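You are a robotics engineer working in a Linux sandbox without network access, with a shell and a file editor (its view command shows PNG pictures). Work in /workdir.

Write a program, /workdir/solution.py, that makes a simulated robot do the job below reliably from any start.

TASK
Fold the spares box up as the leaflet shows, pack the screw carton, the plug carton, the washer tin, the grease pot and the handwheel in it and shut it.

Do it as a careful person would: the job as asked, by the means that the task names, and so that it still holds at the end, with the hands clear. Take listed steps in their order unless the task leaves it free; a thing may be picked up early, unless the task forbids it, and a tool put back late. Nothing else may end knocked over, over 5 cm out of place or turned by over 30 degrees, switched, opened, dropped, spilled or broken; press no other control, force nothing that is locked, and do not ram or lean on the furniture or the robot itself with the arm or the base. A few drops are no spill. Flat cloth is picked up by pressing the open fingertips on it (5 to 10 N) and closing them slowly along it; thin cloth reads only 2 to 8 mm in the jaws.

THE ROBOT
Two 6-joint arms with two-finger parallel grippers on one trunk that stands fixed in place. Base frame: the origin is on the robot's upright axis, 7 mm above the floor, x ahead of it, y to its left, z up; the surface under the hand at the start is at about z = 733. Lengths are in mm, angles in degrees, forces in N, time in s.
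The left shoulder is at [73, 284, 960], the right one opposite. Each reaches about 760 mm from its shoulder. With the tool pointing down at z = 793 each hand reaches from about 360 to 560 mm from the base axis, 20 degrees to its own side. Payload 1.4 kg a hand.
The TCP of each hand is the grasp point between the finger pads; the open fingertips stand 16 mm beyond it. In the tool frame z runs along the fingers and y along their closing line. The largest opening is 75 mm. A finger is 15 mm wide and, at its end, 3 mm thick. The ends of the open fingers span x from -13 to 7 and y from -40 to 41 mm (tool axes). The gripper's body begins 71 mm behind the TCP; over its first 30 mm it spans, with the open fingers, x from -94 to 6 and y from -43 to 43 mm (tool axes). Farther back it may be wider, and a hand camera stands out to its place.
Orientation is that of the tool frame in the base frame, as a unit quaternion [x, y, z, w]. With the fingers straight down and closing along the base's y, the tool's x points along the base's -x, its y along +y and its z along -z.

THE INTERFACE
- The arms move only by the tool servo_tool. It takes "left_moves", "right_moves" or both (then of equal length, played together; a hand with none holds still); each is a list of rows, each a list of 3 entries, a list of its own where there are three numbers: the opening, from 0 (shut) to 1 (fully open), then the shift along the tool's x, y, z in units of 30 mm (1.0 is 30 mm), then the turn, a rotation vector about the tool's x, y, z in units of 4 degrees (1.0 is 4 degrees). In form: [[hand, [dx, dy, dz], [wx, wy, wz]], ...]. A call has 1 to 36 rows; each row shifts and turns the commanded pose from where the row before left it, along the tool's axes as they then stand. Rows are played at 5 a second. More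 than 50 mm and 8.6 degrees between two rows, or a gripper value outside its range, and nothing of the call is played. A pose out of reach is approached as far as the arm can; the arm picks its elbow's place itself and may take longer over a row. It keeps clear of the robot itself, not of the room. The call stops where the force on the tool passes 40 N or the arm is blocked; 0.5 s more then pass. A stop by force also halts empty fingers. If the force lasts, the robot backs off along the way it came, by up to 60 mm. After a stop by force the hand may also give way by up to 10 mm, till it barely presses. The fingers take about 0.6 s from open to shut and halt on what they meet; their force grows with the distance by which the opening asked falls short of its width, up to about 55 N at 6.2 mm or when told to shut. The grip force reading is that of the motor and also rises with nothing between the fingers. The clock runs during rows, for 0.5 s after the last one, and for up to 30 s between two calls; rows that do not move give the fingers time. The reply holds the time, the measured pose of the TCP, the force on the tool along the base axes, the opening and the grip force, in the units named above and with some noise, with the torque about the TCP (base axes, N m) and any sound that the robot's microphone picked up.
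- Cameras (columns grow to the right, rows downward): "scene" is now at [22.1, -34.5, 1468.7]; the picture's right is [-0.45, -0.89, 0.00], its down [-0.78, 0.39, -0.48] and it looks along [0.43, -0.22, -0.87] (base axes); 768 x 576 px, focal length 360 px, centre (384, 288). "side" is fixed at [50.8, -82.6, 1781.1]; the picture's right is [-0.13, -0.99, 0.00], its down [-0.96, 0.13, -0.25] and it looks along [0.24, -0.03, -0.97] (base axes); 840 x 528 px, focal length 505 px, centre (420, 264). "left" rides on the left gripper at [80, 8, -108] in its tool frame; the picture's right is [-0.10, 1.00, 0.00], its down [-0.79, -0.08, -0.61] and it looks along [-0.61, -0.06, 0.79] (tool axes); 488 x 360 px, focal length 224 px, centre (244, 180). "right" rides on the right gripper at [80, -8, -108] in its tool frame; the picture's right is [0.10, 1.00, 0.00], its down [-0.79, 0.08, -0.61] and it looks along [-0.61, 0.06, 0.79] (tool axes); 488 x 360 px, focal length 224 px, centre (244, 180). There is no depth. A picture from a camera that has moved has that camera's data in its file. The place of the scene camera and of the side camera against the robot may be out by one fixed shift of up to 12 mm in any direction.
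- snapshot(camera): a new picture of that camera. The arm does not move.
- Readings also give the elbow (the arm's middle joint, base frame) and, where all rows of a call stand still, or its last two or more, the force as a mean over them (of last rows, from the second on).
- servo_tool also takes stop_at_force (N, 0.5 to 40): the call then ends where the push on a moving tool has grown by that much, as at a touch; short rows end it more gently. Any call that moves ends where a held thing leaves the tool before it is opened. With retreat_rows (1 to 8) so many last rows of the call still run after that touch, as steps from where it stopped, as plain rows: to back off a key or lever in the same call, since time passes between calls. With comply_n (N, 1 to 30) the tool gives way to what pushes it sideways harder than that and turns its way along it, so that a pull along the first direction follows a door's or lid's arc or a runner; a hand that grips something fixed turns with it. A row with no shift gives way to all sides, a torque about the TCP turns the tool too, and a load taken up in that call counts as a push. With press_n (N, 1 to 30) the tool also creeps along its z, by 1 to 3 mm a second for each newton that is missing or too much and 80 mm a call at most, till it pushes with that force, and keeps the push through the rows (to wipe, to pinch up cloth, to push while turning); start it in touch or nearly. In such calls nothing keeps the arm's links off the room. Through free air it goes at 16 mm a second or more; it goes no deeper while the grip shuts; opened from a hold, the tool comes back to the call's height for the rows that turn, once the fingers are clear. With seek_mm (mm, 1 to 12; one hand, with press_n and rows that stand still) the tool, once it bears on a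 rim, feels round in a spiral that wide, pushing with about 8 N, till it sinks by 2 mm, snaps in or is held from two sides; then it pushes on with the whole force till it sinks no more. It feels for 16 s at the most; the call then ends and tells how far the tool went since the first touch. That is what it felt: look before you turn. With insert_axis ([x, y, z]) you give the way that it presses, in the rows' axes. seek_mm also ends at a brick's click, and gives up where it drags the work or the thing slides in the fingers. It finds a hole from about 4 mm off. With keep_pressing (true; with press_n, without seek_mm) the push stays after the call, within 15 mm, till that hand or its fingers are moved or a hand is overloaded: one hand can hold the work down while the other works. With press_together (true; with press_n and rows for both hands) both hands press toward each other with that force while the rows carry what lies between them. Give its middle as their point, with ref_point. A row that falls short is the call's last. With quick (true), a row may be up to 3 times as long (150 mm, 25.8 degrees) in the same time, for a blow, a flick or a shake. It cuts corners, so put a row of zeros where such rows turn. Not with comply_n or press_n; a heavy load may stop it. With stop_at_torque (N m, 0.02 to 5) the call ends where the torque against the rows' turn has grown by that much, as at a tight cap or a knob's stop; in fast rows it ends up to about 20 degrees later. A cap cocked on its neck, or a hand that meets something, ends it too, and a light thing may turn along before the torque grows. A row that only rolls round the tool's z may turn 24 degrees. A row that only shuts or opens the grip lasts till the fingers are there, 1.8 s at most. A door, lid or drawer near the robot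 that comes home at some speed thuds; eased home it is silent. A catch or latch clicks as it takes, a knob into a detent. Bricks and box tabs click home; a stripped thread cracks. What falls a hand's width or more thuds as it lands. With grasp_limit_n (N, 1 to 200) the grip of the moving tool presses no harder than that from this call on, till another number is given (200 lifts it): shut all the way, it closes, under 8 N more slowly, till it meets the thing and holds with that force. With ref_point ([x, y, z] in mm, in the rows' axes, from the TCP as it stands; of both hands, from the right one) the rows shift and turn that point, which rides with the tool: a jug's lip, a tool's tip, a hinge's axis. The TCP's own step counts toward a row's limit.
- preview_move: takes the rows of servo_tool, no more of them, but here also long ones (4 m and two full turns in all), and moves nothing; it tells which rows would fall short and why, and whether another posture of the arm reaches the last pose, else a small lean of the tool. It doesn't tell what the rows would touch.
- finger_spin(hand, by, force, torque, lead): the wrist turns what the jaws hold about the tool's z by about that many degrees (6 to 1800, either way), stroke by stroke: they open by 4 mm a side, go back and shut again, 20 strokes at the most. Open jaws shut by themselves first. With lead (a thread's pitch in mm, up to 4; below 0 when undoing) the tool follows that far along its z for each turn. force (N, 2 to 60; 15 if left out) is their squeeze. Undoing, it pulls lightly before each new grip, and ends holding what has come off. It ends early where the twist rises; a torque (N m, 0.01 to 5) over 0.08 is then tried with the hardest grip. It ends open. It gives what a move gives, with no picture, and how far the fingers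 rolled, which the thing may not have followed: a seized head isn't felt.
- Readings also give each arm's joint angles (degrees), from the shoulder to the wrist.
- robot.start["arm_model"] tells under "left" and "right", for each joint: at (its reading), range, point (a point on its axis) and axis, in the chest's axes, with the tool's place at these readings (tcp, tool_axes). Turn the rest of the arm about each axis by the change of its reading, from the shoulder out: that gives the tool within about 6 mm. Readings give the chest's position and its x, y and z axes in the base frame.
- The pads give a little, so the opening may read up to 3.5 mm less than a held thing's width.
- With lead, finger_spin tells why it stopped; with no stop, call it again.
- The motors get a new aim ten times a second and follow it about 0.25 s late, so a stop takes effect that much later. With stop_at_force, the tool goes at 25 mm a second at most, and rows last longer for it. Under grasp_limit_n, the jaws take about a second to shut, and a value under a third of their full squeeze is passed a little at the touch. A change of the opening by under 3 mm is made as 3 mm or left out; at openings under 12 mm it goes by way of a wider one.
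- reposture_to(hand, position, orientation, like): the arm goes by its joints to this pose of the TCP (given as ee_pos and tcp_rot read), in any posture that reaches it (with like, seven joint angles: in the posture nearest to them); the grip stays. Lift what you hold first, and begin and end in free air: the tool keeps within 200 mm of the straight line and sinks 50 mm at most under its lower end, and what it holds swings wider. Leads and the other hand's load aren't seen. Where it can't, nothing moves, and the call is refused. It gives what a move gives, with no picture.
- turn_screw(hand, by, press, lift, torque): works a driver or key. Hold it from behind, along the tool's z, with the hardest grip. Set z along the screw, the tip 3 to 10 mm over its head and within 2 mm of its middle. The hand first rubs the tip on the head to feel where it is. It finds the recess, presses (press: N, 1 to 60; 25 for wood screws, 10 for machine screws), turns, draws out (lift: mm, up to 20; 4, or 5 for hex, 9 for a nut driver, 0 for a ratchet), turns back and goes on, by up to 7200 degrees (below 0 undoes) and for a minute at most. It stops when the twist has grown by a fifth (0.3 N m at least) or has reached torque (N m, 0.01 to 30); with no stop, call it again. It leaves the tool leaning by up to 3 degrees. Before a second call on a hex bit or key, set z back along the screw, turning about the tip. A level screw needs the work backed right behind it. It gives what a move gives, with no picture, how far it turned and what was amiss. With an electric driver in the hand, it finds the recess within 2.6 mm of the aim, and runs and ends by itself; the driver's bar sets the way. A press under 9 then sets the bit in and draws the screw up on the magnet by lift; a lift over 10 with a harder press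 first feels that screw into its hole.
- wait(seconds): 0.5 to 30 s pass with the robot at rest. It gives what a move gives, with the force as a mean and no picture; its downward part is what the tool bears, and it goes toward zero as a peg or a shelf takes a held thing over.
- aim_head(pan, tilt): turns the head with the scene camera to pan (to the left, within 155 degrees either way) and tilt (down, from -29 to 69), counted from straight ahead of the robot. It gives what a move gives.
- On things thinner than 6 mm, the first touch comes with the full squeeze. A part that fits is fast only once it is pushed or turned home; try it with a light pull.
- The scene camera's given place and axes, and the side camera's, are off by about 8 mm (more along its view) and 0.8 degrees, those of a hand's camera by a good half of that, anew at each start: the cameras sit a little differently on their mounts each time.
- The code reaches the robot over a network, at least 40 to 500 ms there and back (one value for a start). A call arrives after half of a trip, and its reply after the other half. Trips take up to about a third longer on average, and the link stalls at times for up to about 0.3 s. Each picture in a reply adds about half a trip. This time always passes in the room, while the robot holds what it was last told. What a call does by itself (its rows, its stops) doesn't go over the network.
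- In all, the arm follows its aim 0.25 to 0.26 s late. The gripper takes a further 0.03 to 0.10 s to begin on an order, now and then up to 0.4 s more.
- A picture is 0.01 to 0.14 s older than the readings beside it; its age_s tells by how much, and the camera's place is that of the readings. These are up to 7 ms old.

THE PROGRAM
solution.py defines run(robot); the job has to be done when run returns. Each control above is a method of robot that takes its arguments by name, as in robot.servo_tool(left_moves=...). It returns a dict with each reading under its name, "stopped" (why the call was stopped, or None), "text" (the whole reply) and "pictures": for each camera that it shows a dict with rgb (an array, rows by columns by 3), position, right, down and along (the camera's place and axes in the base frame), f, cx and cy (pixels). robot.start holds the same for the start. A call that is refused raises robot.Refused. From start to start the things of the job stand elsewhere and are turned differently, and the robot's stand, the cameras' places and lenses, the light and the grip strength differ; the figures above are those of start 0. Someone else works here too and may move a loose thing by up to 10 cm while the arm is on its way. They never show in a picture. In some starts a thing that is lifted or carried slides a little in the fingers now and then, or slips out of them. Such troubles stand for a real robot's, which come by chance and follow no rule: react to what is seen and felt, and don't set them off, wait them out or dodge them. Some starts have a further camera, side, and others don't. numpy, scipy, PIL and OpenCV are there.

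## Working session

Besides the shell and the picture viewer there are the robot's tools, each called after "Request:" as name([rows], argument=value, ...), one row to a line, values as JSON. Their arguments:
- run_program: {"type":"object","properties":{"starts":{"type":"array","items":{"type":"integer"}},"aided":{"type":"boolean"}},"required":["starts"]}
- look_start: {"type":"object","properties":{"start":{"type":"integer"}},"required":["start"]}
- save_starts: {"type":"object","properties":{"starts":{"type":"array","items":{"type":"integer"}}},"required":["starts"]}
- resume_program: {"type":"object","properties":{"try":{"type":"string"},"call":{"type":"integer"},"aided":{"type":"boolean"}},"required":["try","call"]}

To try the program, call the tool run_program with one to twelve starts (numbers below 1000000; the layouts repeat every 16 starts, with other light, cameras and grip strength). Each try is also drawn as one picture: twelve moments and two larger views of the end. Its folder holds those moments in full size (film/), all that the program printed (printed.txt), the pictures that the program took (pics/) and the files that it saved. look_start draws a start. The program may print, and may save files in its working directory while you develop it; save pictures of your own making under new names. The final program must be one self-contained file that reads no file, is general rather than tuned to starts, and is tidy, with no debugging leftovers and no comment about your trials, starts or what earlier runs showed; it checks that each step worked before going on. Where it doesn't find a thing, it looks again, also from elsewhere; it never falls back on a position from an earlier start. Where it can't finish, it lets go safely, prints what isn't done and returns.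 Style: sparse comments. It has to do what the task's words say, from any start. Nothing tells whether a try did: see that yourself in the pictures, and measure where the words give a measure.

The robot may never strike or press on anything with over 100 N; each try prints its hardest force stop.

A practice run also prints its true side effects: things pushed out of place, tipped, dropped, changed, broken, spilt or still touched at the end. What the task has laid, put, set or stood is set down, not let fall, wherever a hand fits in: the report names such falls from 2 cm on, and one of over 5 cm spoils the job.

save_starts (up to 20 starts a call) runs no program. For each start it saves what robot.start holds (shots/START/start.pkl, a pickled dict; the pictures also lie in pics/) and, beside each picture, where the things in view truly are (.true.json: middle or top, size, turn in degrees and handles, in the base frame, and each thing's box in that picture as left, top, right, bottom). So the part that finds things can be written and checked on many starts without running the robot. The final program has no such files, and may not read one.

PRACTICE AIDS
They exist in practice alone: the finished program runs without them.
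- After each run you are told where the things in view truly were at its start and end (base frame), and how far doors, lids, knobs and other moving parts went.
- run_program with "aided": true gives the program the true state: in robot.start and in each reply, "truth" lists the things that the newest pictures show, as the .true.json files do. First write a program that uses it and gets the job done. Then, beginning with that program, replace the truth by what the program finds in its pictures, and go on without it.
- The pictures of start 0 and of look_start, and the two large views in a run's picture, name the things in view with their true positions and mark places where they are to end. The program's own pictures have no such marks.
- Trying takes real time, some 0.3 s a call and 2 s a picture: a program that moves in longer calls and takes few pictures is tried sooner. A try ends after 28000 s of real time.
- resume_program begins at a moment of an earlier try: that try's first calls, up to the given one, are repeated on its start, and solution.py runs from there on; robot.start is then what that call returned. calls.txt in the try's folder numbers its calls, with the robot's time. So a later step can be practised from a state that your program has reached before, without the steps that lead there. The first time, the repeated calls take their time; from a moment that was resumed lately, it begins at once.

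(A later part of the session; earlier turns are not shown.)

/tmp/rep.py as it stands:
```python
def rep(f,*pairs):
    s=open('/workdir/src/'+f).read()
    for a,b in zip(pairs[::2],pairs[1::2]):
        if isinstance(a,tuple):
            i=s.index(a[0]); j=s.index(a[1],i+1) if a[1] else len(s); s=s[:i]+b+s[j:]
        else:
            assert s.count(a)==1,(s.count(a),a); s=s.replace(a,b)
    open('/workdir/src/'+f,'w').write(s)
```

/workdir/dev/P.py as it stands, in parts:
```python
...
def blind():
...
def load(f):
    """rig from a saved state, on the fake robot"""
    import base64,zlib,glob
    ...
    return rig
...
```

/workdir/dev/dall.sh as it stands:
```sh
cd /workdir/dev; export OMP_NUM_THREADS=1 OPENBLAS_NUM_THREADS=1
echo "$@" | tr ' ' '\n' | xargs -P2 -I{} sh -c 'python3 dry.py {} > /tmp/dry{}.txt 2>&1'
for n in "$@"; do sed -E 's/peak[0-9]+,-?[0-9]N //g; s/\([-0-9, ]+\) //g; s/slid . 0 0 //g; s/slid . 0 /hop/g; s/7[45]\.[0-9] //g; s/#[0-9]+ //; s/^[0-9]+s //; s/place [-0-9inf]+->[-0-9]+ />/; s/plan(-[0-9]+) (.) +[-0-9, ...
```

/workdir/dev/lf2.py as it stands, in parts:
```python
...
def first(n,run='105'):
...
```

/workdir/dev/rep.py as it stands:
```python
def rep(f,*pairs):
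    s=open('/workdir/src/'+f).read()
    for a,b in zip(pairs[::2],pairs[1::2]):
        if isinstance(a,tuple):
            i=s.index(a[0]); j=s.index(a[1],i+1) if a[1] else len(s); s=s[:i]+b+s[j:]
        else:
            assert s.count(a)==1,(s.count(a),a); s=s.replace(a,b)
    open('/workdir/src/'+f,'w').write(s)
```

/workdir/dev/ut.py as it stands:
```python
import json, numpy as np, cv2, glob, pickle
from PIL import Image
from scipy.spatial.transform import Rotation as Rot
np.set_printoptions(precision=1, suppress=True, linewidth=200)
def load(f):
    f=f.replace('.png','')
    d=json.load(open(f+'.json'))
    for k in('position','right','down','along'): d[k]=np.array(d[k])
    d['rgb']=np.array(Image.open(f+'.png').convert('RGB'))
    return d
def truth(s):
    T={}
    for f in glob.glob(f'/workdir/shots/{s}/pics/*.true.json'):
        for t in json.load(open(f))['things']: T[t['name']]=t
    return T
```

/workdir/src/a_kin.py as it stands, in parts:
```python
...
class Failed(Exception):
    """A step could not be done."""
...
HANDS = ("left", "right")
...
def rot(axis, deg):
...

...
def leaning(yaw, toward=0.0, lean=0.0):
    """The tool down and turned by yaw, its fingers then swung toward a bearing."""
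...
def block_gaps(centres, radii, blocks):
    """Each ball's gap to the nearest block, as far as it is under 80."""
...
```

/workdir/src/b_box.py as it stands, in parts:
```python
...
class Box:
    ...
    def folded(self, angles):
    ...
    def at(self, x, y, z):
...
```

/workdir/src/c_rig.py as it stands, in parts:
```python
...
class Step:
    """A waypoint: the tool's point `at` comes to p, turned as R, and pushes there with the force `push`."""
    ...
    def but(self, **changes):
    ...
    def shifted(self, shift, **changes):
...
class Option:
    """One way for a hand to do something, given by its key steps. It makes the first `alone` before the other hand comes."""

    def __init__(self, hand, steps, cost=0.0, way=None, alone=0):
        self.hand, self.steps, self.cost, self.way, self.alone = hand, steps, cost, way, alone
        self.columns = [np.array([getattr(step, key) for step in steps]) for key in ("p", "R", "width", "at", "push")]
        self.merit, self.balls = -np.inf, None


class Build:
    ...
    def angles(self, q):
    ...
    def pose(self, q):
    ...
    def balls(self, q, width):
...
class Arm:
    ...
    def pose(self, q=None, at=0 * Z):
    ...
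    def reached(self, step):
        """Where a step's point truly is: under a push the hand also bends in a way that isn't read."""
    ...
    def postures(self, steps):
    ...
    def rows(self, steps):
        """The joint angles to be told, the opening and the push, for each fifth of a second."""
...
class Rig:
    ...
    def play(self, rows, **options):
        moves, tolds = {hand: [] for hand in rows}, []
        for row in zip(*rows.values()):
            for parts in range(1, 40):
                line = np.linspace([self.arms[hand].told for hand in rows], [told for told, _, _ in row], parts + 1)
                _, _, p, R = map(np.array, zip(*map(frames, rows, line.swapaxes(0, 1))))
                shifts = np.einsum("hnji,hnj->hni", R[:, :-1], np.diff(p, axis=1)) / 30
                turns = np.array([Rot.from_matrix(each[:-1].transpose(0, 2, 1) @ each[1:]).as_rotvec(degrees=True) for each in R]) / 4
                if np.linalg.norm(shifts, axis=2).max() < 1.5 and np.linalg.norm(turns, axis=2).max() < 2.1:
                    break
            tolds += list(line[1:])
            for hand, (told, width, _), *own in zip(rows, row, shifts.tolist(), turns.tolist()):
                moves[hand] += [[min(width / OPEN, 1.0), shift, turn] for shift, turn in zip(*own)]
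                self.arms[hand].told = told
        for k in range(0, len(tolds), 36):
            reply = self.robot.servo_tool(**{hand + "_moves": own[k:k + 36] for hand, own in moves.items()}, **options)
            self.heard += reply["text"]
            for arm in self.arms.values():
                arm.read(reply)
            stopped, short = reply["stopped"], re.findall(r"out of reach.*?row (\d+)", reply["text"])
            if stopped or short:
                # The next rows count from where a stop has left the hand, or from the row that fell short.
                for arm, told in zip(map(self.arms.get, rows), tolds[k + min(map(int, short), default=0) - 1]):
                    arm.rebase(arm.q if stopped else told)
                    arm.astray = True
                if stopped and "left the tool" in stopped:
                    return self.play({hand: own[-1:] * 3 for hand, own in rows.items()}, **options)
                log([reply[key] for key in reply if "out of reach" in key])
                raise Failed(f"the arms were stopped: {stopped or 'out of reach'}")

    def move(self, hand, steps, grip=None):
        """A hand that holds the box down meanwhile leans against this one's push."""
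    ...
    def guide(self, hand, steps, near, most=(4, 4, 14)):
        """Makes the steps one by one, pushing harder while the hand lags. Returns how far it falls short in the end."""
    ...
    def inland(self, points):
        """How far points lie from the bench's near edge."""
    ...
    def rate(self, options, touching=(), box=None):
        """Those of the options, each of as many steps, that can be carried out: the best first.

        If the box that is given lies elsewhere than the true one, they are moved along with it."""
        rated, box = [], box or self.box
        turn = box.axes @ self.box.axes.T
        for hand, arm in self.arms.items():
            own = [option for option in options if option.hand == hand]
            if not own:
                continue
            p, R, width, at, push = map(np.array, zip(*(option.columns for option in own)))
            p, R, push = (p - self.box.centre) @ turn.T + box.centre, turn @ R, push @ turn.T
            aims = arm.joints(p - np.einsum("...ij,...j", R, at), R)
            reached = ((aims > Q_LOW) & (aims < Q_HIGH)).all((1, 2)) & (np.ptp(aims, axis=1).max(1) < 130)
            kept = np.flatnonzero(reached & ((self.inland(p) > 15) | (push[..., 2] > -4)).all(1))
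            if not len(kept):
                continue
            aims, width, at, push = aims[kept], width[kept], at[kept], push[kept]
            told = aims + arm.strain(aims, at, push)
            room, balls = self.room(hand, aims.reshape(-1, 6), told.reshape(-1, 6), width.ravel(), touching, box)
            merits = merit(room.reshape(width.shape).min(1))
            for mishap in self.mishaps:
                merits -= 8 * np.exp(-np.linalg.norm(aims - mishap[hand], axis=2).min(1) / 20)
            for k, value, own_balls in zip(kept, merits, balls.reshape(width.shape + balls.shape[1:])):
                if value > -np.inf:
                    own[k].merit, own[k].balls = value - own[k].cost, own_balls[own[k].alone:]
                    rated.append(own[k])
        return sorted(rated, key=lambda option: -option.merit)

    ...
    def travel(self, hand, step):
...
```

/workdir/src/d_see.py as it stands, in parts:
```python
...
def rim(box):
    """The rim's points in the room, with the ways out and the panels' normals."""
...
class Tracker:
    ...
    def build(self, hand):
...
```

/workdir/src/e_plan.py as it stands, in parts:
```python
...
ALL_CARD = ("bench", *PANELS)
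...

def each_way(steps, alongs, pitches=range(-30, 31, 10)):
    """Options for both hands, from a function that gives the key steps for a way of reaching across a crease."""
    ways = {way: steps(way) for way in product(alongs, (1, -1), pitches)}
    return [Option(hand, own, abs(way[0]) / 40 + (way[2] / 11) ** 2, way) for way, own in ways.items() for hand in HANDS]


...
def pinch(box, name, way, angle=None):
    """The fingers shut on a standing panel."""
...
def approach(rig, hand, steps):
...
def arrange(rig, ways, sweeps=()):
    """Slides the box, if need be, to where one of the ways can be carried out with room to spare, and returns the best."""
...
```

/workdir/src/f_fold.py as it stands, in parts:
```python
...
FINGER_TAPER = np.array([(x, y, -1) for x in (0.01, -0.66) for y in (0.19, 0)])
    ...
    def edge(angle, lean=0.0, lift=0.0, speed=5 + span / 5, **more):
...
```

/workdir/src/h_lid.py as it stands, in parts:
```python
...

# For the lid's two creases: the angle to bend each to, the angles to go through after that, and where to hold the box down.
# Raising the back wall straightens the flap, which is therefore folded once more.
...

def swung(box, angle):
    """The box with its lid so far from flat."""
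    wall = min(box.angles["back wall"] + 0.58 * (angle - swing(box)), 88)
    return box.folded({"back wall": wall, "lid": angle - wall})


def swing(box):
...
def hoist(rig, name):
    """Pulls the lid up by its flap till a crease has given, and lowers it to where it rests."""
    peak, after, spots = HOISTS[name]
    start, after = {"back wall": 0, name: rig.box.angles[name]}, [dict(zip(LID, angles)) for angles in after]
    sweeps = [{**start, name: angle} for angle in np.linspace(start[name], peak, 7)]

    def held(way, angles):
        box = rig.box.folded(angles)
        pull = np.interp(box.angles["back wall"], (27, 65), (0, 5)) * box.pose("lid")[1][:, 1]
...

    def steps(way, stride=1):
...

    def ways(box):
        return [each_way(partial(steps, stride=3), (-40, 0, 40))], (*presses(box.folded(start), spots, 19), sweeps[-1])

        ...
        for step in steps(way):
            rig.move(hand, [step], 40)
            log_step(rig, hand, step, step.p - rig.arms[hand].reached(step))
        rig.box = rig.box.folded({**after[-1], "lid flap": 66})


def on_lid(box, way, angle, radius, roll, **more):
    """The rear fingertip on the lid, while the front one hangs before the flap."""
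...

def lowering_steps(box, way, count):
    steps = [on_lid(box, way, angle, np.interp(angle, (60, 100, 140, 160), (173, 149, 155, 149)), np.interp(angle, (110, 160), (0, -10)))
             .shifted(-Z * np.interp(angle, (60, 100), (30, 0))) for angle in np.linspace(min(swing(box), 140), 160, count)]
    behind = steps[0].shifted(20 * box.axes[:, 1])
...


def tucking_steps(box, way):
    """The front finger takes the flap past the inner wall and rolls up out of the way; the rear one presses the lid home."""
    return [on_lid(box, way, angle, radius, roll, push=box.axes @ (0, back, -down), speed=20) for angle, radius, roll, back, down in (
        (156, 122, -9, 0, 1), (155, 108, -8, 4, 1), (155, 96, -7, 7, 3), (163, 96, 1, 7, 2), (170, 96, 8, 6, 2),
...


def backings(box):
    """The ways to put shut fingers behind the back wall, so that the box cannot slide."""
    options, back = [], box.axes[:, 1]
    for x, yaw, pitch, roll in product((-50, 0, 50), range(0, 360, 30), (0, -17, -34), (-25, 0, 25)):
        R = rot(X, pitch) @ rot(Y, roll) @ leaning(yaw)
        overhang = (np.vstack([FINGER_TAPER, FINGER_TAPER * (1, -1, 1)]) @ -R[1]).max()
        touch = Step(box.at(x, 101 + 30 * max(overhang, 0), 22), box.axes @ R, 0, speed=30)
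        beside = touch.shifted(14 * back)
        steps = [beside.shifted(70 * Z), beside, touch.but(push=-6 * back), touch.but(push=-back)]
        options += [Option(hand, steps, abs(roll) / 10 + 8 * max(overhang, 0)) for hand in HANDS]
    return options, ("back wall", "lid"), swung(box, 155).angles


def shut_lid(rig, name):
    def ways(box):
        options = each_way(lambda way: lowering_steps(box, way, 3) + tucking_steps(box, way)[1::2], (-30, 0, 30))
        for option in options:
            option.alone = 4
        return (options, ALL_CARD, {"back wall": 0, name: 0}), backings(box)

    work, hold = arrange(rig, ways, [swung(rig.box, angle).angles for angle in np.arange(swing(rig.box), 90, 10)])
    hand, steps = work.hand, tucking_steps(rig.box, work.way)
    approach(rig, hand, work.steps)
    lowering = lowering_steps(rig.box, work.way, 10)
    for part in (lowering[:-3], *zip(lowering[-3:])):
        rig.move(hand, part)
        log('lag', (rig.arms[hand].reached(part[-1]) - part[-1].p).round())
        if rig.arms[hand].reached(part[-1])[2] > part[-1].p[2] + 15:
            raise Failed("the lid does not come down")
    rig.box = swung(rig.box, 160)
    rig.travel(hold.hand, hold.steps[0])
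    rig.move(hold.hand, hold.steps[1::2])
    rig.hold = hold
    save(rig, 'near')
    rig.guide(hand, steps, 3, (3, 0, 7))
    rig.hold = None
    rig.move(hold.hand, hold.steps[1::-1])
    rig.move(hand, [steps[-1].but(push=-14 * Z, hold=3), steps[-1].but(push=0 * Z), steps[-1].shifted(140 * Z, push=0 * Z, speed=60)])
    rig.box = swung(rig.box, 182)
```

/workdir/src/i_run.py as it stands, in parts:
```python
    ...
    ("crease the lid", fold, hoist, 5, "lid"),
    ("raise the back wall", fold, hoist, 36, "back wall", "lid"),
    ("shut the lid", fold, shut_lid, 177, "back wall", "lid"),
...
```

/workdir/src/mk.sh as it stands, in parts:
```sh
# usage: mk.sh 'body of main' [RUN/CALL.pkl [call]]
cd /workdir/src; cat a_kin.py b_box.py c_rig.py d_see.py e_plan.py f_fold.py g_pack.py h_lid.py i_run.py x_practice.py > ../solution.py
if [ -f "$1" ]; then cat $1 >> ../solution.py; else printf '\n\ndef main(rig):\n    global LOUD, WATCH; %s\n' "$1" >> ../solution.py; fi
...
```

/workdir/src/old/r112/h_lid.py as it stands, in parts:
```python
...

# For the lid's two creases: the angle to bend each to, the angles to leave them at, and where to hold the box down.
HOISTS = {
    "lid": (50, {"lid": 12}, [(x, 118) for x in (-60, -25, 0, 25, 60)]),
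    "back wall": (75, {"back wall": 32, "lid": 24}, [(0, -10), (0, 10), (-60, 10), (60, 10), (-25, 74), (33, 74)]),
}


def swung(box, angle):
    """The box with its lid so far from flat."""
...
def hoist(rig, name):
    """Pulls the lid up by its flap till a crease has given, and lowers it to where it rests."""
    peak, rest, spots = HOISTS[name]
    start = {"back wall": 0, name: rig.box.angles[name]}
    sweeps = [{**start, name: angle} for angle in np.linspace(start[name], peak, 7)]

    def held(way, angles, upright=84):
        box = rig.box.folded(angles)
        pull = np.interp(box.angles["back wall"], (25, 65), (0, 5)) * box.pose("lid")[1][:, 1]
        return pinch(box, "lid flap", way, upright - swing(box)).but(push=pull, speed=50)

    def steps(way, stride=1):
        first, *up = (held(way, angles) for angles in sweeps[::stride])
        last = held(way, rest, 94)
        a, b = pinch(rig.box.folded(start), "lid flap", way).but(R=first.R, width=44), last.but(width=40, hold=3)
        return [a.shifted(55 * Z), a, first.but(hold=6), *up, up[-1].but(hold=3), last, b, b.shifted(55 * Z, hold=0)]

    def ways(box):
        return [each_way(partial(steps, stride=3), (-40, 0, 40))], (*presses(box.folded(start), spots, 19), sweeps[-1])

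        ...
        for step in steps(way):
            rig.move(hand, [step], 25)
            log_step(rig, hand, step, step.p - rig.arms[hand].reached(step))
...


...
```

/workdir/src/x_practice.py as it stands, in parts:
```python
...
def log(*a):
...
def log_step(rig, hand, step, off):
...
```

```bash
cd /workdir/dev; grep -o -B0 '.\{60\}LEAFLET[^]]*\]' ../runs/117_start9/log.txt | head; grep -n -B2 'LEAFLET' ../runs/117_start9/log.txt | cut -c1-150 | head -12; grep -o '<bw@[0-9]*> .\{70\}' ../runs/117_start9/log.txt | head -3; python3 - <<'E'
from rep import rep
rep('h_lid.py',
('# For the lid','def swung'),'''# For the lid's two creases: the angle to bend each to, the angles to leave them at, and where to hold the box down.
HOISTS = {
    "lid": (50, {"lid": 12}, [(x, 118) for x in (-60, -25, 0, 25, 60)]),
    "back wall": (58, {"back wall": 22, "lid": 20}, [(0, -10), (0, 10), (-60, 10), (60, 10), (-25, 74), (33, 74)]),
}


''',
('    peak, after, spots = HOISTS','    def ways(box)'),'''    peak, rest, spots = HOISTS[name]
    start = {"back wall": 0, name: rig.box.angles[name]}
    sweeps = [{**start, name: angle} for angle in np.linspace(start[name], peak, 7)]

    def held(way, angles, flap=32):
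        box = rig.box.folded(angles)
        pull = np.interp(box.angles["back wall"], (25, 55), (0, 5)) * box.pose("lid")[1][:, 1]
        return pinch(box, "lid flap", way, max(84 - swing(box), flap)).but(push=pull, speed=50)

    def steps(way, stride=1):
        first, *up = (held(way, angles) for angles in sweeps[::stride])
        last = held(way, rest, 68)
        a, b = pinch(rig.box.folded(start), "lid flap", way).but(R=first.R, width=44), last.but(width=40, hold=3)
        return [a.shifted(55 * Z), a, first.but(hold=6), *up, up[-1].but(hold=3), last, b, b.shifted(-55 * b.R[:, 2], hold=0)]

''',
'rig.move(hand, [step], 40)','rig.move(hand, [step], 25)',
'{**after[-1], "lid flap": 66}','{**start, **rest, "lid flap": 65}',
'np.interp(angle, (60, 100), (30, 0))','np.interp(angle, (20, 60, 100), (38, 30, 0))')
rep('i_run.py','hoist, 36','hoist, 24')
E
sed -i 's/"back wall": 22, "lid": 20}, \[/"back wall": 11, "lid": 14}, [/' ../src/h_lid.py; FROM=12 TO=14 sh dall.sh $(seq 0 15) | tr -d '\n' | sed 's/lag  near//g' | cut -c1-1500;  sed -i 's/"back wall": 11, "lid": 14}, \[/"back wall": 22, "lid": 20}, [/' ../src/h_lid.py
```

```text
, 57.4] off [ 2. -1. -2.] P [0. 0. 0.] [465.0, -43.0] [1125 LEAFLET 6]
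15- [26.2, 22.0, 61.0] off [ 3. -1.  0.] P [0. 0. 0.] [465.0, -43.0] 
16- [5.7, None, 57.4] off [ 3. -0. -1.] P [0. 0. 0.] [465.0, -43.0] 
17: [5.7, None, 57.4] off [ 2. -1. -2.] P [0. 0. 0.] [465.0, -43.0] [1125 LEAFLET 6] g 6/4/4,13/14/14,57/56/57  g 6/7/6,13/11/11,57/57/58  => [-5. -1.
== 0 bw -8l  bw >400,-160,16 -12r  == 1 bw >480,0,30 -14l  bw >420,-80,30 -13r  == 2 bw >460,-140,9 -16l  bw -23r  == 3 bw >480,-40,17 -13l  bw >500,-40,57 -22r  == 4 bw >440,-20,30 -21l  bw -35r  == 5 bw >520,-60,10 -13l  bw >500,-60,50 -21r  == 6 bw >440,-80,11 -13l  bw >480,-100,51 -18r  == 7 bw >480,0,22 -12l  bw >580,0,42 -25r  == 8 bw >480,-60,19 -14l  bw >480,-100,59 -20r  == 9 bw >420,-40,26 -20l  bw -27r  == 10 bw -36l  bw >480,20,135 -19l  == 11 bw >420,-140,8 -17l  bw -15r  == 12 bw >380,-100,4 -13l  bw >460,-140,24 -13r  == 13 bw >560,-40,95 -29r  bw >500,0,55 -22r  == 14 bw >480,-100,10 -15l  bw >480,-100,50 -17r  == 15 bw >460,0,29 -17l  bw >440,-100,29 -13r  
```

```bash
cd /workdir/dev; head -3 ../runs/117_start9/log.txt | cut -c1-200; python3 - <<'E'
import P,glob
from P import *
P.blind()
n=sorted(int(f.split('/')[-1][:-4]) for f in glob.glob('/workdir/runs/117_start9/[0-9]*.pkl'))[1]
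rig=P.load(f'117_start9/{n}'); m,A,h=rig.walls[2]; B=rig.bench[0][1]
print('model corners (bench frame)',np.array([(m+A@(h*s))@B for s in ((-1,-1,-1),(-1,-1,1),(1,1,1))]))
c=np.array([417,348,896.])@B; print('true',c+(-60,-210,-147),c+(60,-210,147))
for ang in ({'back wall':0,'lid':3},{'back wall':0,'lid':13},{'back wall':25,'lid':20}):
    b=rig.box.folded(ang); print(block_gaps(rim(b)[0],0,rig.walls).min(),end=' ')
for way in ((0,-1,-30),(40,-1,-30),(-40,-1,-30)):
  for w,l,f in ((0,13,71),(37,13,34),(75,13,2),(0,3,118)):
    s=pinch(rig.box.folded({'back wall':w,'lid':l}),'lid flap',way,f); q=rig.arms['left'].postures([s]); cs,r=rig.arms['left'].build.balls(q,44); g=block_gaps(cs,r,rig.walls)[0]; print((round(g.min()),int(g.argmin())),end=' ')
  print()
E
```

```text
#12 
2s <bw@1061> place -111->-25 460,-40,26 slid r 6 6 plan-18 l (0, -1, -30) 0,-10 
 [0.0, None, 73.2] off [ 2.  1. -1.] P [0. 0. 0.] [465.0, -44.0] 
model corners (bench frame) [[ 482.3 -278.6  745.7]
 [ 602.8 -278.6 1041.1]
 [ 649.1  141.4 1022.2]]
true [ 480.  -268.2  749. ] [ 600.  -268.2 1043. ]
-1.914700767780225 10.572066141101452 56.83375080140256 (80, 20) (80, 0) (80, 0) (80, 0) 
(80, 0) (80, 0) (80, 0) (80, 0) 
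(45, 20) (80, 0) (80, 0) (52, 0) 
```

```bash
cd /workdir/src; ls ../runs/117_start9/[0-9]*.pkl | head -3; sh mk.sh "LOUD=True; job(rig,12)" 112_start9/1061
```

```text
../runs/117_start9/1061.pkl
../runs/117_start9/1133.pkl
../runs/117_start9/1195.pkl
```

Request:
resume_program(try="112_start9", call=1061, aided=true)

```text
start 9: the program ran to its end; ended at 2817 s after 77 calls; force stops 0; side effects: spares on the floor; pk screws on the floor; pk plugs on the floor; pk washers on the floor; pk grease on the floor; pk wheel on the floor; picture: runs/118_start9/film.png
truly, at the start (base frame, mm): spares box middle [314.0, 112.0, 751.0], turned 56.0 degrees; screw carton middle [476.0, -77.0, 760.0], turned -45.0 degrees; spares box inside top [313.0, 113.0, 752.0], turned 56.0 degrees; plug carton middle [588.0, 38.0, 760.0], turned 115.0 degrees; washer tin middle [436.0, -188.0, 759.0], turned -20.0 degrees; grease pot middle [583.0, -168.0, 761.0], turned 114.0 degrees; handwheel middle [724.0, -55.0, 761.0], turned -165.0 degrees; spares box back wall middle [218.0, 178.0, 751.0], turned to -0.0 degrees (shut 90.0, open 0.0); spares box front wall middle [410.0, 46.0, 751.0], turned to -0.0 degrees (shut 90.0, open 0.0); spares box left front ear middle [340.0, -58.0, 751.0], turned to -0.0 degrees (shut 90.0, open 0.0); spares box right side middle [385.0, 216.0, 751.0], turned to 0.0 degrees (shut 90.0, open 0.0); spares box left side middle [243.0, 8.0, 751.0], turned to 0.0 degrees (shut 90.0, open 0.0); spares box wall top middle [433.0, 30.0, 751.0], turned to -0.0 degrees (shut 90.0, open 0.0); spares box right back ear middle [290.0, 281.0, 751.0], turned to 0.0 degrees (shut 90.0, open 0.0); leaflet middle [423.0, 349.0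, 896.0], turned -44.0 degrees; spares box right front ear middle [482.0, 150.0, 751.0], turned to -0.0 degrees (shut 90.0, open 0.0)
truly, at the end (base frame, mm): spares box middle [493.0, -197.0, 11.0], turned 39.0 degrees; screw carton middle [396.0, -348.0, 31.0], turned -160.0 degrees; spares box inside top [492.0, -196.0, 12.0], turned 39.0 degrees; plug carton middle [596.0, -372.0, 33.0], turned -134.0 degrees; washer tin middle [32.0, -387.0, 19.0], turned 32.0 degrees; grease pot middle [279.0, -419.0, 21.0], turned 3.0 degrees; handwheel middle [-3417.0, -1581.0, 21.0], turned 168.0 degrees; leaflet middle [423.0, 350.0, 896.0], turned -44.0 degrees
truly, parts that move: spares box back wall turns from 90 (shut) to 0 (open) degrees: -0 at the start, -0 to 60 on the way, 60 at the end; spares box front wall turns from 90 (shut) to 0 (open) degrees: -0 at the start, -0 to 89.5 on the way, 89.5 at the end; spares box left front ear turns from 90 (shut) to 0 (open) degrees: -0 at the start, -0 to 89.9 on the way, 89.9 at the end; spares box right side turns from 90 (shut) to 0 (open) degrees: 0 at the start, 0 to 90.1 on the way, 88.8 at the end; spares box left side turns from 90 (shut) to 0 (open) degrees: 0 at the start, 0 to 88.7 on the way, 88.7 at the end; spares box wall top turns from 90 (shut) to 0 (open) degrees: -0 at the start, -0 to 80.5 on the way, 80.5 at the end; spares box right back ear turns from 90 (shut) to 0 (open) degrees: 0 at the start, 0 to 86.6 on the way, 86.6 at the end; spares box right front ear turns from 90 (shut) to 0 (open) degrees: -0 at the start, -0 to -0 on the way, -0 at the end
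#12 
2s <bw@1061> place -105->-21 420,-120,6 slid r 3 3 plan-15 l (0, -1, -30) 0,-10 g 0/16/16,19/19/19,64/69/69  g 17/17/17,19/17/18,64/67/67  => [-6.  1.] 0 bw17/17 l19/18 llw92/96 rbe82/86 #13 
162s <bw@1108> plan-14 r (30, -1, -30) 0,115 lag [-2.  7.  2.] lag [-1.  9.  4.] lag [10. 17. 17.] FAILED the lid does not come down [1120 thud, thud, thud, thud] GLOST [0, 0, 0, 0, 0, 0, 0, 0] [0, 30, 22, 31, 11, 10, 0] g 17/51/51,19/84/84,64/49/49 UNSURE 27 [0.] GLOST [26, 26, 27, 29, 26, 26, 27, 27] [31, 31, 30, 28, 31, 31, 27] g 17/53/53,19/78/78,64/59/59  GLOST [23, 23, 28, 25, 24, 22, 29, 27] [26, 26, 25, 25, 24, 30, 25] g 17/57/57,19/89/89,64/46/46 UNSURE 27 [0.] GLOST [30, 30, 28, 29, 25, 27, 25, 25] [34, 29, 29, 31, 30, 30, 26] g 17/61/61,19/20/20,64/26/26 UNSURE 25 [0. 0.] GLOST [30, 30, 29, 28, 28, 28, 30, 32] [28, 31, 16, 28, 34, 28, 30] g 17/60/65,19/25/29,64/46/46  GLOST [33, 33, 33, 26, 34, 35, 34, 27] [30, 30, 17, 33, 30, 28, 28] g 17/61/61,19/24/24,64/26/26  <err@1138> ERR Failed('the box is not to be seen') ['job:2144', 'fold:1721', 'inspect:1129'] ERR Failed('the box is not to be seen') ['job:2144', 'fold:1721', 'inspect:1129']
```

```bash
cd /workdir/dev; python3 - <<'E'
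from rep import rep
rep('c_rig.py',
'''        for row in zip(*rows.values()):
''','''        for k in range(max(map(len, rows.values()))):
            row = [own[min(k, len(own) - 1)] for own in rows.values()]
''',
('    """One way for a hand','        self.columns'),'''    """One way for a hand to do something, given by its key steps.

    It makes the first `alone` of them before the other hand comes, and presses no nearer than `inland` to the bench's edge."""

    def __init__(self, hand, steps, cost=0.0, way=None, alone=0, inland=15):
        self.hand, self.steps, self.cost, self.way, self.alone, self.inland = hand, steps, cost, way, alone, inland
''',
'(self.inland(p) > 15)','(self.inland(p) > own[0].inland)')
rep('e_plan.py','pitches=range(-30, 31, 10)):','pitches=range(-30, 31, 10), **more):','** 2, way) for way','** 2, way, **more) for way')
rep('h_lid.py',
('def lowering_steps','def tucking_steps'),'''def raising_steps(box, way, count):
    angles = np.linspace(min(swing(box), 140), np.clip(swing(box), 108, 140), count)
    steps = [on_lid(box, way, angle, np.interp(angle, (60, 100), (173, 151)), 0).shifted(-Z * np.interp(angle, (20, 60, 100), (38, 30, 0)))
             for angle in angles]
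    behind = steps[0].shifted(20 * box.axes[:, 1])
    slanted = on_lid(box, (*way[:2], way[2] * np.interp(swing(box), (60, 90), (1, 1.8))), 90, 149, 0)
    return [behind.shifted(90 * Z, R=slanted.R), behind, *steps]


def lowering_steps(box, way):
    upright = box.folded({"back wall": 82, "lid": 42})
    return [on_lid(upright, way, angle, 149, roll, speed=30) for angle, roll in ((124, -3), (136, -5), (148, -8), (160, -10))]


''',
'return [on_lid(box, way, angle, radius, roll, push=box.axes','shut = box.folded({"back wall": 88, "lid": 67})\n    return [on_lid(shut, way, angle, radius, roll, push=box.axes',
('def backings',None),'''def backings(box):
    """The ways for shut fingers to push the back wall upright, so that the wings clear the ears, and to keep the box from sliding."""
    options, back = [], box.axes[:, 1]
    for x, yaw, pitch, roll in product((-50, 0, 50), range(0, 360, 30), (0, -17, -34), (-25, 0, 25)):
        R = rot(X, pitch) @ rot(Y, roll) @ leaning(yaw)
        overhang = (np.vstack([FINGER_TAPER, FINGER_TAPER * (1, -1, 1)]) @ -R[1]).max()
        touch = Step(box.at(x, 101 + 20 * max(overhang, 0), 32), box.axes @ R, 0, speed=25)
        beside = touch.shifted(38 * back, speed=45)
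        steps = [beside.shifted(70 * Z), beside, touch.but(push=-2 * back), touch.but(push=-6 * back), touch.but(push=-back)]
        options += [Option(hand, steps, abs(x) / 20 + abs(roll) / 10 + 8 * max(overhang, 0)) for hand in HANDS]
    return options, ("back wall", "lid"), {"back wall": 88, "lid": 20}


def shut_lid(rig, name):
    def ways(box):
        def key_steps(way):
            return raising_steps(box, way, 3) + lowering_steps(box, way)[1::2] + tucking_steps(box, way)[1::2]

        return (each_way(key_steps, (-30, 0, 30), alone=4, inland=85), ALL_CARD, {"back wall": 0, "lid": 0}), backings(box)

    work, hold = arrange(rig, ways, [swung(rig.box, angle).angles for angle in np.arange(swing(rig.box), 90, 10)])
    hand, arm = work.hand, rig.arms[work.hand]
    approach(rig, hand, work.steps)
    rig.move(hand, raising_steps(rig.box, work.way, 7))
    rig.box = swung(rig.box, max(swing(rig.box), 108))
    rig.travel(hold.hand, hold.steps[0])
    rig.move(hold.hand, hold.steps[1:2])
    for step in lowering_steps(rig.box, work.way):
        rig.play({hand: arm.rows([step]), hold.hand: rig.arms[hold.hand].rows(hold.steps[2:3])})
        log('lag', (arm.reached(step) - step.p).round())
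        log_step(rig, hand, step, hold.steps[2].p - rig.arms[hold.hand].reached(hold.steps[2]))
        if arm.reached(step)[2] > step.p[2] + 14:
            raise Failed("the lid does not come down")
    rig.move(hold.hand, hold.steps[3:])
    rig.hold, steps = hold, tucking_steps(rig.box, work.way)
    rig.guide(hand, steps, 3, (3, 0, 7))
    rig.hold = None
    rig.move(hold.hand, hold.steps[1::-1])
    rig.move(hand, [steps[-1].but(push=-14 * Z, hold=3), steps[-1].but(push=0 * Z), steps[-1].shifted(140 * Z, push=0 * Z, speed=60)])
    rig.box = rig.box.folded({"back wall": 88, "lid": 94, "lid flap": 85})
''')
E
FROM=12 TO=14 sh dall.sh $(seq 0 15) | tr -d '\n' | sed 's/lag //g' | cut -c1-1800; cd ../src;  sh mk.sh "LOUD=True; WATCH=('back wall','lid','lid flap'); shut_lid(rig,'back wall'); log(peek(rig,*WATCH))" 118_start9/1108
```

```text
== 0 bw -8l  bw >400,-140,6 -9r  == 1 bw >480,0,30 -14l  bw >420,-80,30 -7r  == 2 bw >460,-140,9 -16l  bw -12r  == 3 bw >480,-40,17 -13l  bw >480,-60,57 -10r  == 4 bw >440,-20,30 -21l  bw -13r  == 5 bw >520,-60,10 -13l  bw >520,-40,50 -12r  == 6 bw >440,-80,11 -13l  bw >440,-100,51 -8r  == 7 bw >480,0,22 -12l  bw >480,-20,62 -12r  == 8 bw >480,-60,19 -15l  bw >480,-80,59 -9r  == 9 bw >420,-40,26 -20l  bw -12r  == 10 bw -36l  bw >480,20,135 -10l  == 11 bw >420,-140,8 -17l  bw >440,-140,48 -7r  == 12 bw >380,-100,4 -13l  bw >440,-60,34 -8r  == 13 bw >560,-20,95 -28r  bw >480,-100,65 -9r  == 14 bw >480,-100,10 -15l  bw >460,-100,50 -8r  == 15 bw >460,0,29 -17l  bw >460,-100,29 -8r  
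```

Request:
resume_program(try="118_start9", call=1108, aided=true)

```text
start 9: the program ran to its end; ended at 2737 s after 61 calls; force stops 0; side effects: none; picture: runs/119_start9/film.png
truly, at the start (base frame, mm): spares box middle [314.0, 112.0, 751.0], turned 56.0 degrees; screw carton middle [476.0, -77.0, 760.0], turned -45.0 degrees; spares box inside top [313.0, 113.0, 752.0], turned 56.0 degrees; plug carton middle [588.0, 38.0, 760.0], turned 115.0 degrees; washer tin middle [436.0, -188.0, 759.0], turned -20.0 degrees; grease pot middle [583.0, -168.0, 761.0], turned 114.0 degrees; handwheel middle [724.0, -55.0, 761.0], turned -165.0 degrees; spares box back wall middle [218.0, 178.0, 751.0], turned to -0.0 degrees (shut 90.0, open 0.0); spares box front wall middle [410.0, 46.0, 751.0], turned to -0.0 degrees (shut 90.0, open 0.0); spares box left front ear middle [340.0, -58.0, 751.0], turned to -0.0 degrees (shut 90.0, open 0.0); spares box right side middle [385.0, 216.0, 751.0], turned to 0.0 degrees (shut 90.0, open 0.0); spares box left side middle [243.0, 8.0, 751.0], turned to 0.0 degrees (shut 90.0, open 0.0); spares box wall top middle [433.0, 30.0, 751.0], turned to -0.0 degrees (shut 90.0, open 0.0); spares box right back ear middle [290.0, 281.0, 751.0], turned to 0.0 degrees (shut 90.0, open 0.0); leaflet middle [423.0, 349.0, 896.0], turned -44.0 degrees; spares box right front ear middle [482.0, 150.0, 751.0], turned to -0.0 degrees (shut 90.0, open 0.0)
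truly, at the end (base frame, mm): spares box inside top [444.0, -146.0, 752.0], turned 45.0 degrees; spares box back wall middle [380.0, -82.0, 775.0], turned to 87.5 degrees (shut 90.0, open 0.0); spares box lid middle [440.0, -143.0, 797.0], turned to 94.2 degrees (shut 90.0, open 0.0); spares box wall top middle [508.0, -210.0, 800.0], turned to 80.6 degrees (shut 90.0, open 0.0); spares box inner wall middle [505.0, -208.0, 777.0], turned to 98.5 degrees (shut 90.0, open 0.0); spares box lid flap middle [502.0, -204.0, 774.0], turned to 85.5 degrees (shut 90.0, open 0.0); spares box front wall middle [510.0, -213.0, 775.0], turned to 89.5 degrees (shut 90.0, open 0.0); spares box left lid wing middle [373.0, -213.0, 778.0], turned to 90.2 degrees (shut 90.0, open 0.0); spares box right side middle [517.0, -76.0, 775.0], turned to 89.6 degrees (shut 90.0, open 0.0); spares box left side middle [373.0, -219.0, 775.0], turned to 89.6 degrees (shut 90.0, open 0.0); leaflet middle [423.0, 350.0, 896.0], turned -44.0 degrees
truly, parts that move: spares box back wall turns from 90 (shut) to 0 (open) degrees: -0 at the start, -0 to 90.5 on the way, 87.5 at the end; spares box front wall turns from 90 (shut) to 0 (open) degrees: -0 at the start, -0 to 89.5 on the way, 89.5 at the end; spares box left front ear turns from 90 (shut) to 0 (open) degrees: -0 at the start, -0 to -0 on the way, -0 at the end; spares box right side turns from 90 (shut) to 0 (open) degrees: 0 at the start, 0 to 90.3 on the way, 89.6 at the end; spares box left side turns from 90 (shut) to 0 (open) degrees: 0 at the start, 0 to 89.6 on the way, 89.6 at the end; spares box wall top turns from 90 (shut) to 0 (open) degrees: -0 at the start, -0 to 80.6 on the way, 80.6 at the end; spares box right back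 ear turns from 90 (shut) to 0 (open) degrees: 0 at the start, 0 to 90.7 on the way, 89.4 at the end; spares box right front ear turns from 90 (shut) to 0 (open) degrees: -0 at the start, -0 to -0 on the way, -0 at the end
place -150->-11 440,-140,46 DRIFT right [-0.3 -2.2  3.8 -2.2 -0.1  0.8] slid r 5 5 plan-7 r (-30, -1, -10) 0,139 lag [-3.  4.  2.] 
 [74.8, 44.2, 64.0] off [ 4.  9. -9.] P [0. 0. 0.] [454.0, -150.0] lag [-4.  3.  1.] 
 [86.3, 44.3, 64.0] off [ 4.  9. -9.] P [0. 0. 0.] [454.0, -150.0] lag [-2.  2.  1.] 
 [90.5, 53.3, 64.0] off [ 4.  9. -9.] P [0. 0. 0.] [454.0, -150.0] lag [-1.  1.  2.] 
 [90.5, 66.4, 64.0] off [ 4.  9. -9.] P [0. 0. 0.] [454.0, -150.0] 
 [88.5, 66.3, 67.2] off [0. 4. 1.] P [-0.  0. -1.] [455.0, -151.0] 
 [84.4, 69.6, 100.0] off [-0. -3. -2.] P [-0.  4. -0.] [451.0, -147.0] 
 [84.6, 70.8, 107.9] off [-3.  4. -1.] P [-1.  8. -6.] [450.0, -145.0] 
 [85.8, 77.9, 107.3] off [-4.  2.  0.] P [-2.  9. -5.] [450.0, -144.0] 
 [86.6, 83.9, 107.2] off [-4.  2.  0.] P [-2.  8. -5.] [449.0, -144.0] 
 [86.8, 85.6, 91.0] off [ 2. -1. -1.] P [-1. -0.  1.] [445.0, -148.0] 
 [86.8, 85.9, 90.9] off [ 2.  1. -1.] P [-0. -1.  0.] [445.0, -148.0] 
 [88.4, 93.8, 86.2] off [ 2. -2.  0.] P [-0.  0. -3.] [445.0, -148.0] [87.5, 94.2, 85.5]
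```

```bash
cd /workdir/dev; python3 - <<'E'
from rep import rep
rep('h_lid.py','"lid": (50,','"lid": (42,','touch.but(push=-2 * back)','touch.but(push=-back)',
'''    rig.move(hand, raising_steps(rig.box, work.way, 7))
''','''    for step in raising_steps(rig.box, work.way, 7):
        rig.move(hand, [step])
        log_step(rig, hand, step, step.p - arm.reached(step))
''')
E
cd ../src;  sh mk.sh "LOUD=True; job(rig,11,13); WATCH=('back wall','lid','lid flap'); shut_lid(rig,'back wall'); log(peek(rig,*WATCH))" 112_start9/1024
```

```text
(no output)
```

Request:
resume_program(try="112_start9", call=1024, aided=true)

```text
start 9: the program ran to its end; ended at 2762 s after 168 calls; force stops 0; side effects: none; picture: runs/120_start9/film.png
truly, at the start (base frame, mm): spares box middle [314.0, 112.0, 751.0], turned 56.0 degrees; screw carton middle [476.0, -77.0, 760.0], turned -45.0 degrees; spares box inside top [313.0, 113.0, 752.0], turned 56.0 degrees; plug carton middle [588.0, 38.0, 760.0], turned 115.0 degrees; washer tin middle [436.0, -188.0, 759.0], turned -20.0 degrees; grease pot middle [583.0, -168.0, 761.0], turned 114.0 degrees; handwheel middle [724.0, -55.0, 761.0], turned -165.0 degrees; spares box back wall middle [218.0, 178.0, 751.0], turned to -0.0 degrees (shut 90.0, open 0.0); spares box front wall middle [410.0, 46.0, 751.0], turned to -0.0 degrees (shut 90.0, open 0.0); spares box left front ear middle [340.0, -58.0, 751.0], turned to -0.0 degrees (shut 90.0, open 0.0); spares box right side middle [385.0, 216.0, 751.0], turned to 0.0 degrees (shut 90.0, open 0.0); spares box left side middle [243.0, 8.0, 751.0], turned to 0.0 degrees (shut 90.0, open 0.0); spares box wall top middle [433.0, 30.0, 751.0], turned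 to -0.0 degrees (shut 90.0, open 0.0); spares box right back ear middle [290.0, 281.0, 751.0], turned to 0.0 degrees (shut 90.0, open 0.0); leaflet middle [423.0, 349.0, 896.0], turned -44.0 degrees; spares box right front ear middle [482.0, 150.0, 751.0], turned to -0.0 degrees (shut 90.0, open 0.0)
truly, at the end (base frame, mm): spares box inside top [484.0, -95.0, 752.0], turned 36.0 degrees; spares box back wall middle [432.0, -21.0, 775.0], turned to 87.6 degrees (shut 90.0, open 0.0); spares box lid middle [481.0, -91.0, 796.0], turned to 94.6 degrees (shut 90.0, open 0.0); spares box wall top middle [537.0, -169.0, 800.0], turned to 80.6 degrees (shut 90.0, open 0.0); spares box inner wall middle [535.0, -166.0, 777.0], turned to 98.5 degrees (shut 90.0, open 0.0); spares box front wall middle [539.0, -171.0, 775.0], turned to 89.5 degrees (shut 90.0, open 0.0); spares box lid flap middle [532.0, -162.0, 773.0], turned to 85.2 degrees (shut 90.0, open 0.0); spares box left lid wing middle [404.0, -149.0, 777.0], turned to 89.9 degrees (shut 90.0, open 0.0); spares box right side middle [568.0, -37.0, 775.0], turned to 89.6 degrees (shut 90.0, open 0.0); spares box left side middle [403.0, -156.0, 775.0], turned to 89.6 degrees (shut 90.0, open 0.0); leaflet middle [423.0, 350.0, 896.0], turned -44.0 degrees
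truly, parts that move: spares box back wall turns from 90 (shut) to 0 (open) degrees: -0 at the start, -0.2 to 90.5 on the way, 87.6 at the end; spares box front wall turns from 90 (shut) to 0 (open) degrees: -0 at the start, -0 to 89.5 on the way, 89.5 at the end; spares box left front ear turns from 90 (shut) to 0 (open) degrees: -0 at the start, -0 to 89.8 on the way, 89.6 at the end; spares box right side turns from 90 (shut) to 0 (open) degrees: 0 at the start, 0 to 90.2 on the way, 89.6 at the end; spares box left side turns from 90 (shut) to 0 (open) degrees: 0 at the start, 0 to 90 on the way, 89.6 at the end; spares box wall top turns from 90 (shut) to 0 (open) degrees: -0 at the start, -0 to 80.6 on the way, 80.6 at the end; spares box right back ear turns from 90 (shut) to 0 (open) degrees: 0 at the start, 0 to 90 on the way, 89.6 at the end; spares box right front ear turns from 90 (shut) to 0 (open) degrees: -0 at the start, -0 to -0 on the way, -0 at the end
#11 
946s <l@1024> plan-5 l (0, -1, 0) 0,118 g 11/11/12  => [-6. -2.] 0 l11/12 lf73/65 llw92/96 rbe82/86 #12 
1039s <bw@1061> place -105->-22 440,-140,6 slid r 4 4 plan-17 l (0, -1, -30) 0,-10 g 0/19/19,15/11/12,65/71/71  g 17/17/17,15/15/15,65/68/68  => [-6.  0.] 0 bw17/17 l15/15 lf65/68 llw92/96 
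END <end@1108> place -150->-10 480,-80,36 slid r 4 4 plan-6 r (0, -1, -20) -0,139 
 [17.0, 15.0, 64.6] off [-4.  2. -2.] P [0. 0. 0.] [484.0, -83.0] 
 [15.5, 14.2, 64.6] off [-2.  1.  0.] P [0. 0. 0.] [484.0, -83.0] 
 [15.7, 14.1, 64.6] off [ 1. -2.  5.] P [0. 0. 0.] [485.0, -84.0] 
 [24.1, 18.7, 64.6] off [-0. -2.  4.] P [0. 0. 0.] [485.0, -84.0] 
 [30.8, 25.0, 64.6] off [ 1. -2.  5.] P [0. 0. 0.] [485.0, -84.0] 
 [39.6, 29.0, 64.6] off [-0. -3.  5.] P [0. 0. 0.] [485.0, -84.0] 
 [47.2, 34.2, 64.6] off [-1. -3.  4.] P [0. 0. 0.] [485.0, -84.0] 
 [54.8, 38.1, 64.6] off [-0. -5.  4.] P [0. 0. 0.] [485.0, -84.0] 
 [66.6, 38.3, 64.6] off [ 0. -4.  0.] P [0. 0. 0.] [485.0, -84.0] lag [-2.  1. -1.] 
 [85.8, 34.9, 64.6] off [ 2.  3. -3.] P [0. 0. 0.] [487.0, -88.0] lag [-2.  3. -1.] 
 [90.5, 42.9, 64.6] off [ 2.  3. -3.] P [0. 0. 0.] [487.0, -88.0] lag [-1.  2. -0.] 
 [90.5, 55.8, 64.6] off [ 2.  3. -3.] P [0. 0. 0.] [487.0, -88.0] lag [-2.  2.  1.] 
 [90.5, 68.2, 64.6] off [ 2.  3. -3.] P [0. 0. 0.] [487.0, -88.0] 
 [88.6, 64.8, 64.6] off [-1.  3. -2.] P [-1.  1.  1.] [493.0, -94.0] 
 [84.5, 67.7, 108.5] off [-0. -4. -2.] P [-1.  4. -2.] [493.0, -94.0] 
 [84.3, 69.3, 109.6] off [-1.  6. -2.] P [-2.  8. -7.] [492.0, -94.0] 
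 [85.6, 76.7, 109.3] off [-1.  5. -0.] P [-2.  9. -7.] [491.0, -93.0] 
 [86.5, 83.0, 109.2] off [-0.  5.  0.] P [-2.  8. -7.] [490.0, -93.0] 
 [86.9, 83.9, 91.5] off [ 5. -2.  4.] P [ 0. -1.  1.] [485.0, -96.0] 
 [86.9, 86.5, 90.7] off [0. 5. 0.] P [-1. -0. -2.] [486.0, -97.0] 
 [87.6, 94.6, 85.1] off [ 7. -0.  1.] P [ 0. -0. -3.] [485.0, -97.0] [87.6, 94.6, 85.2]
```

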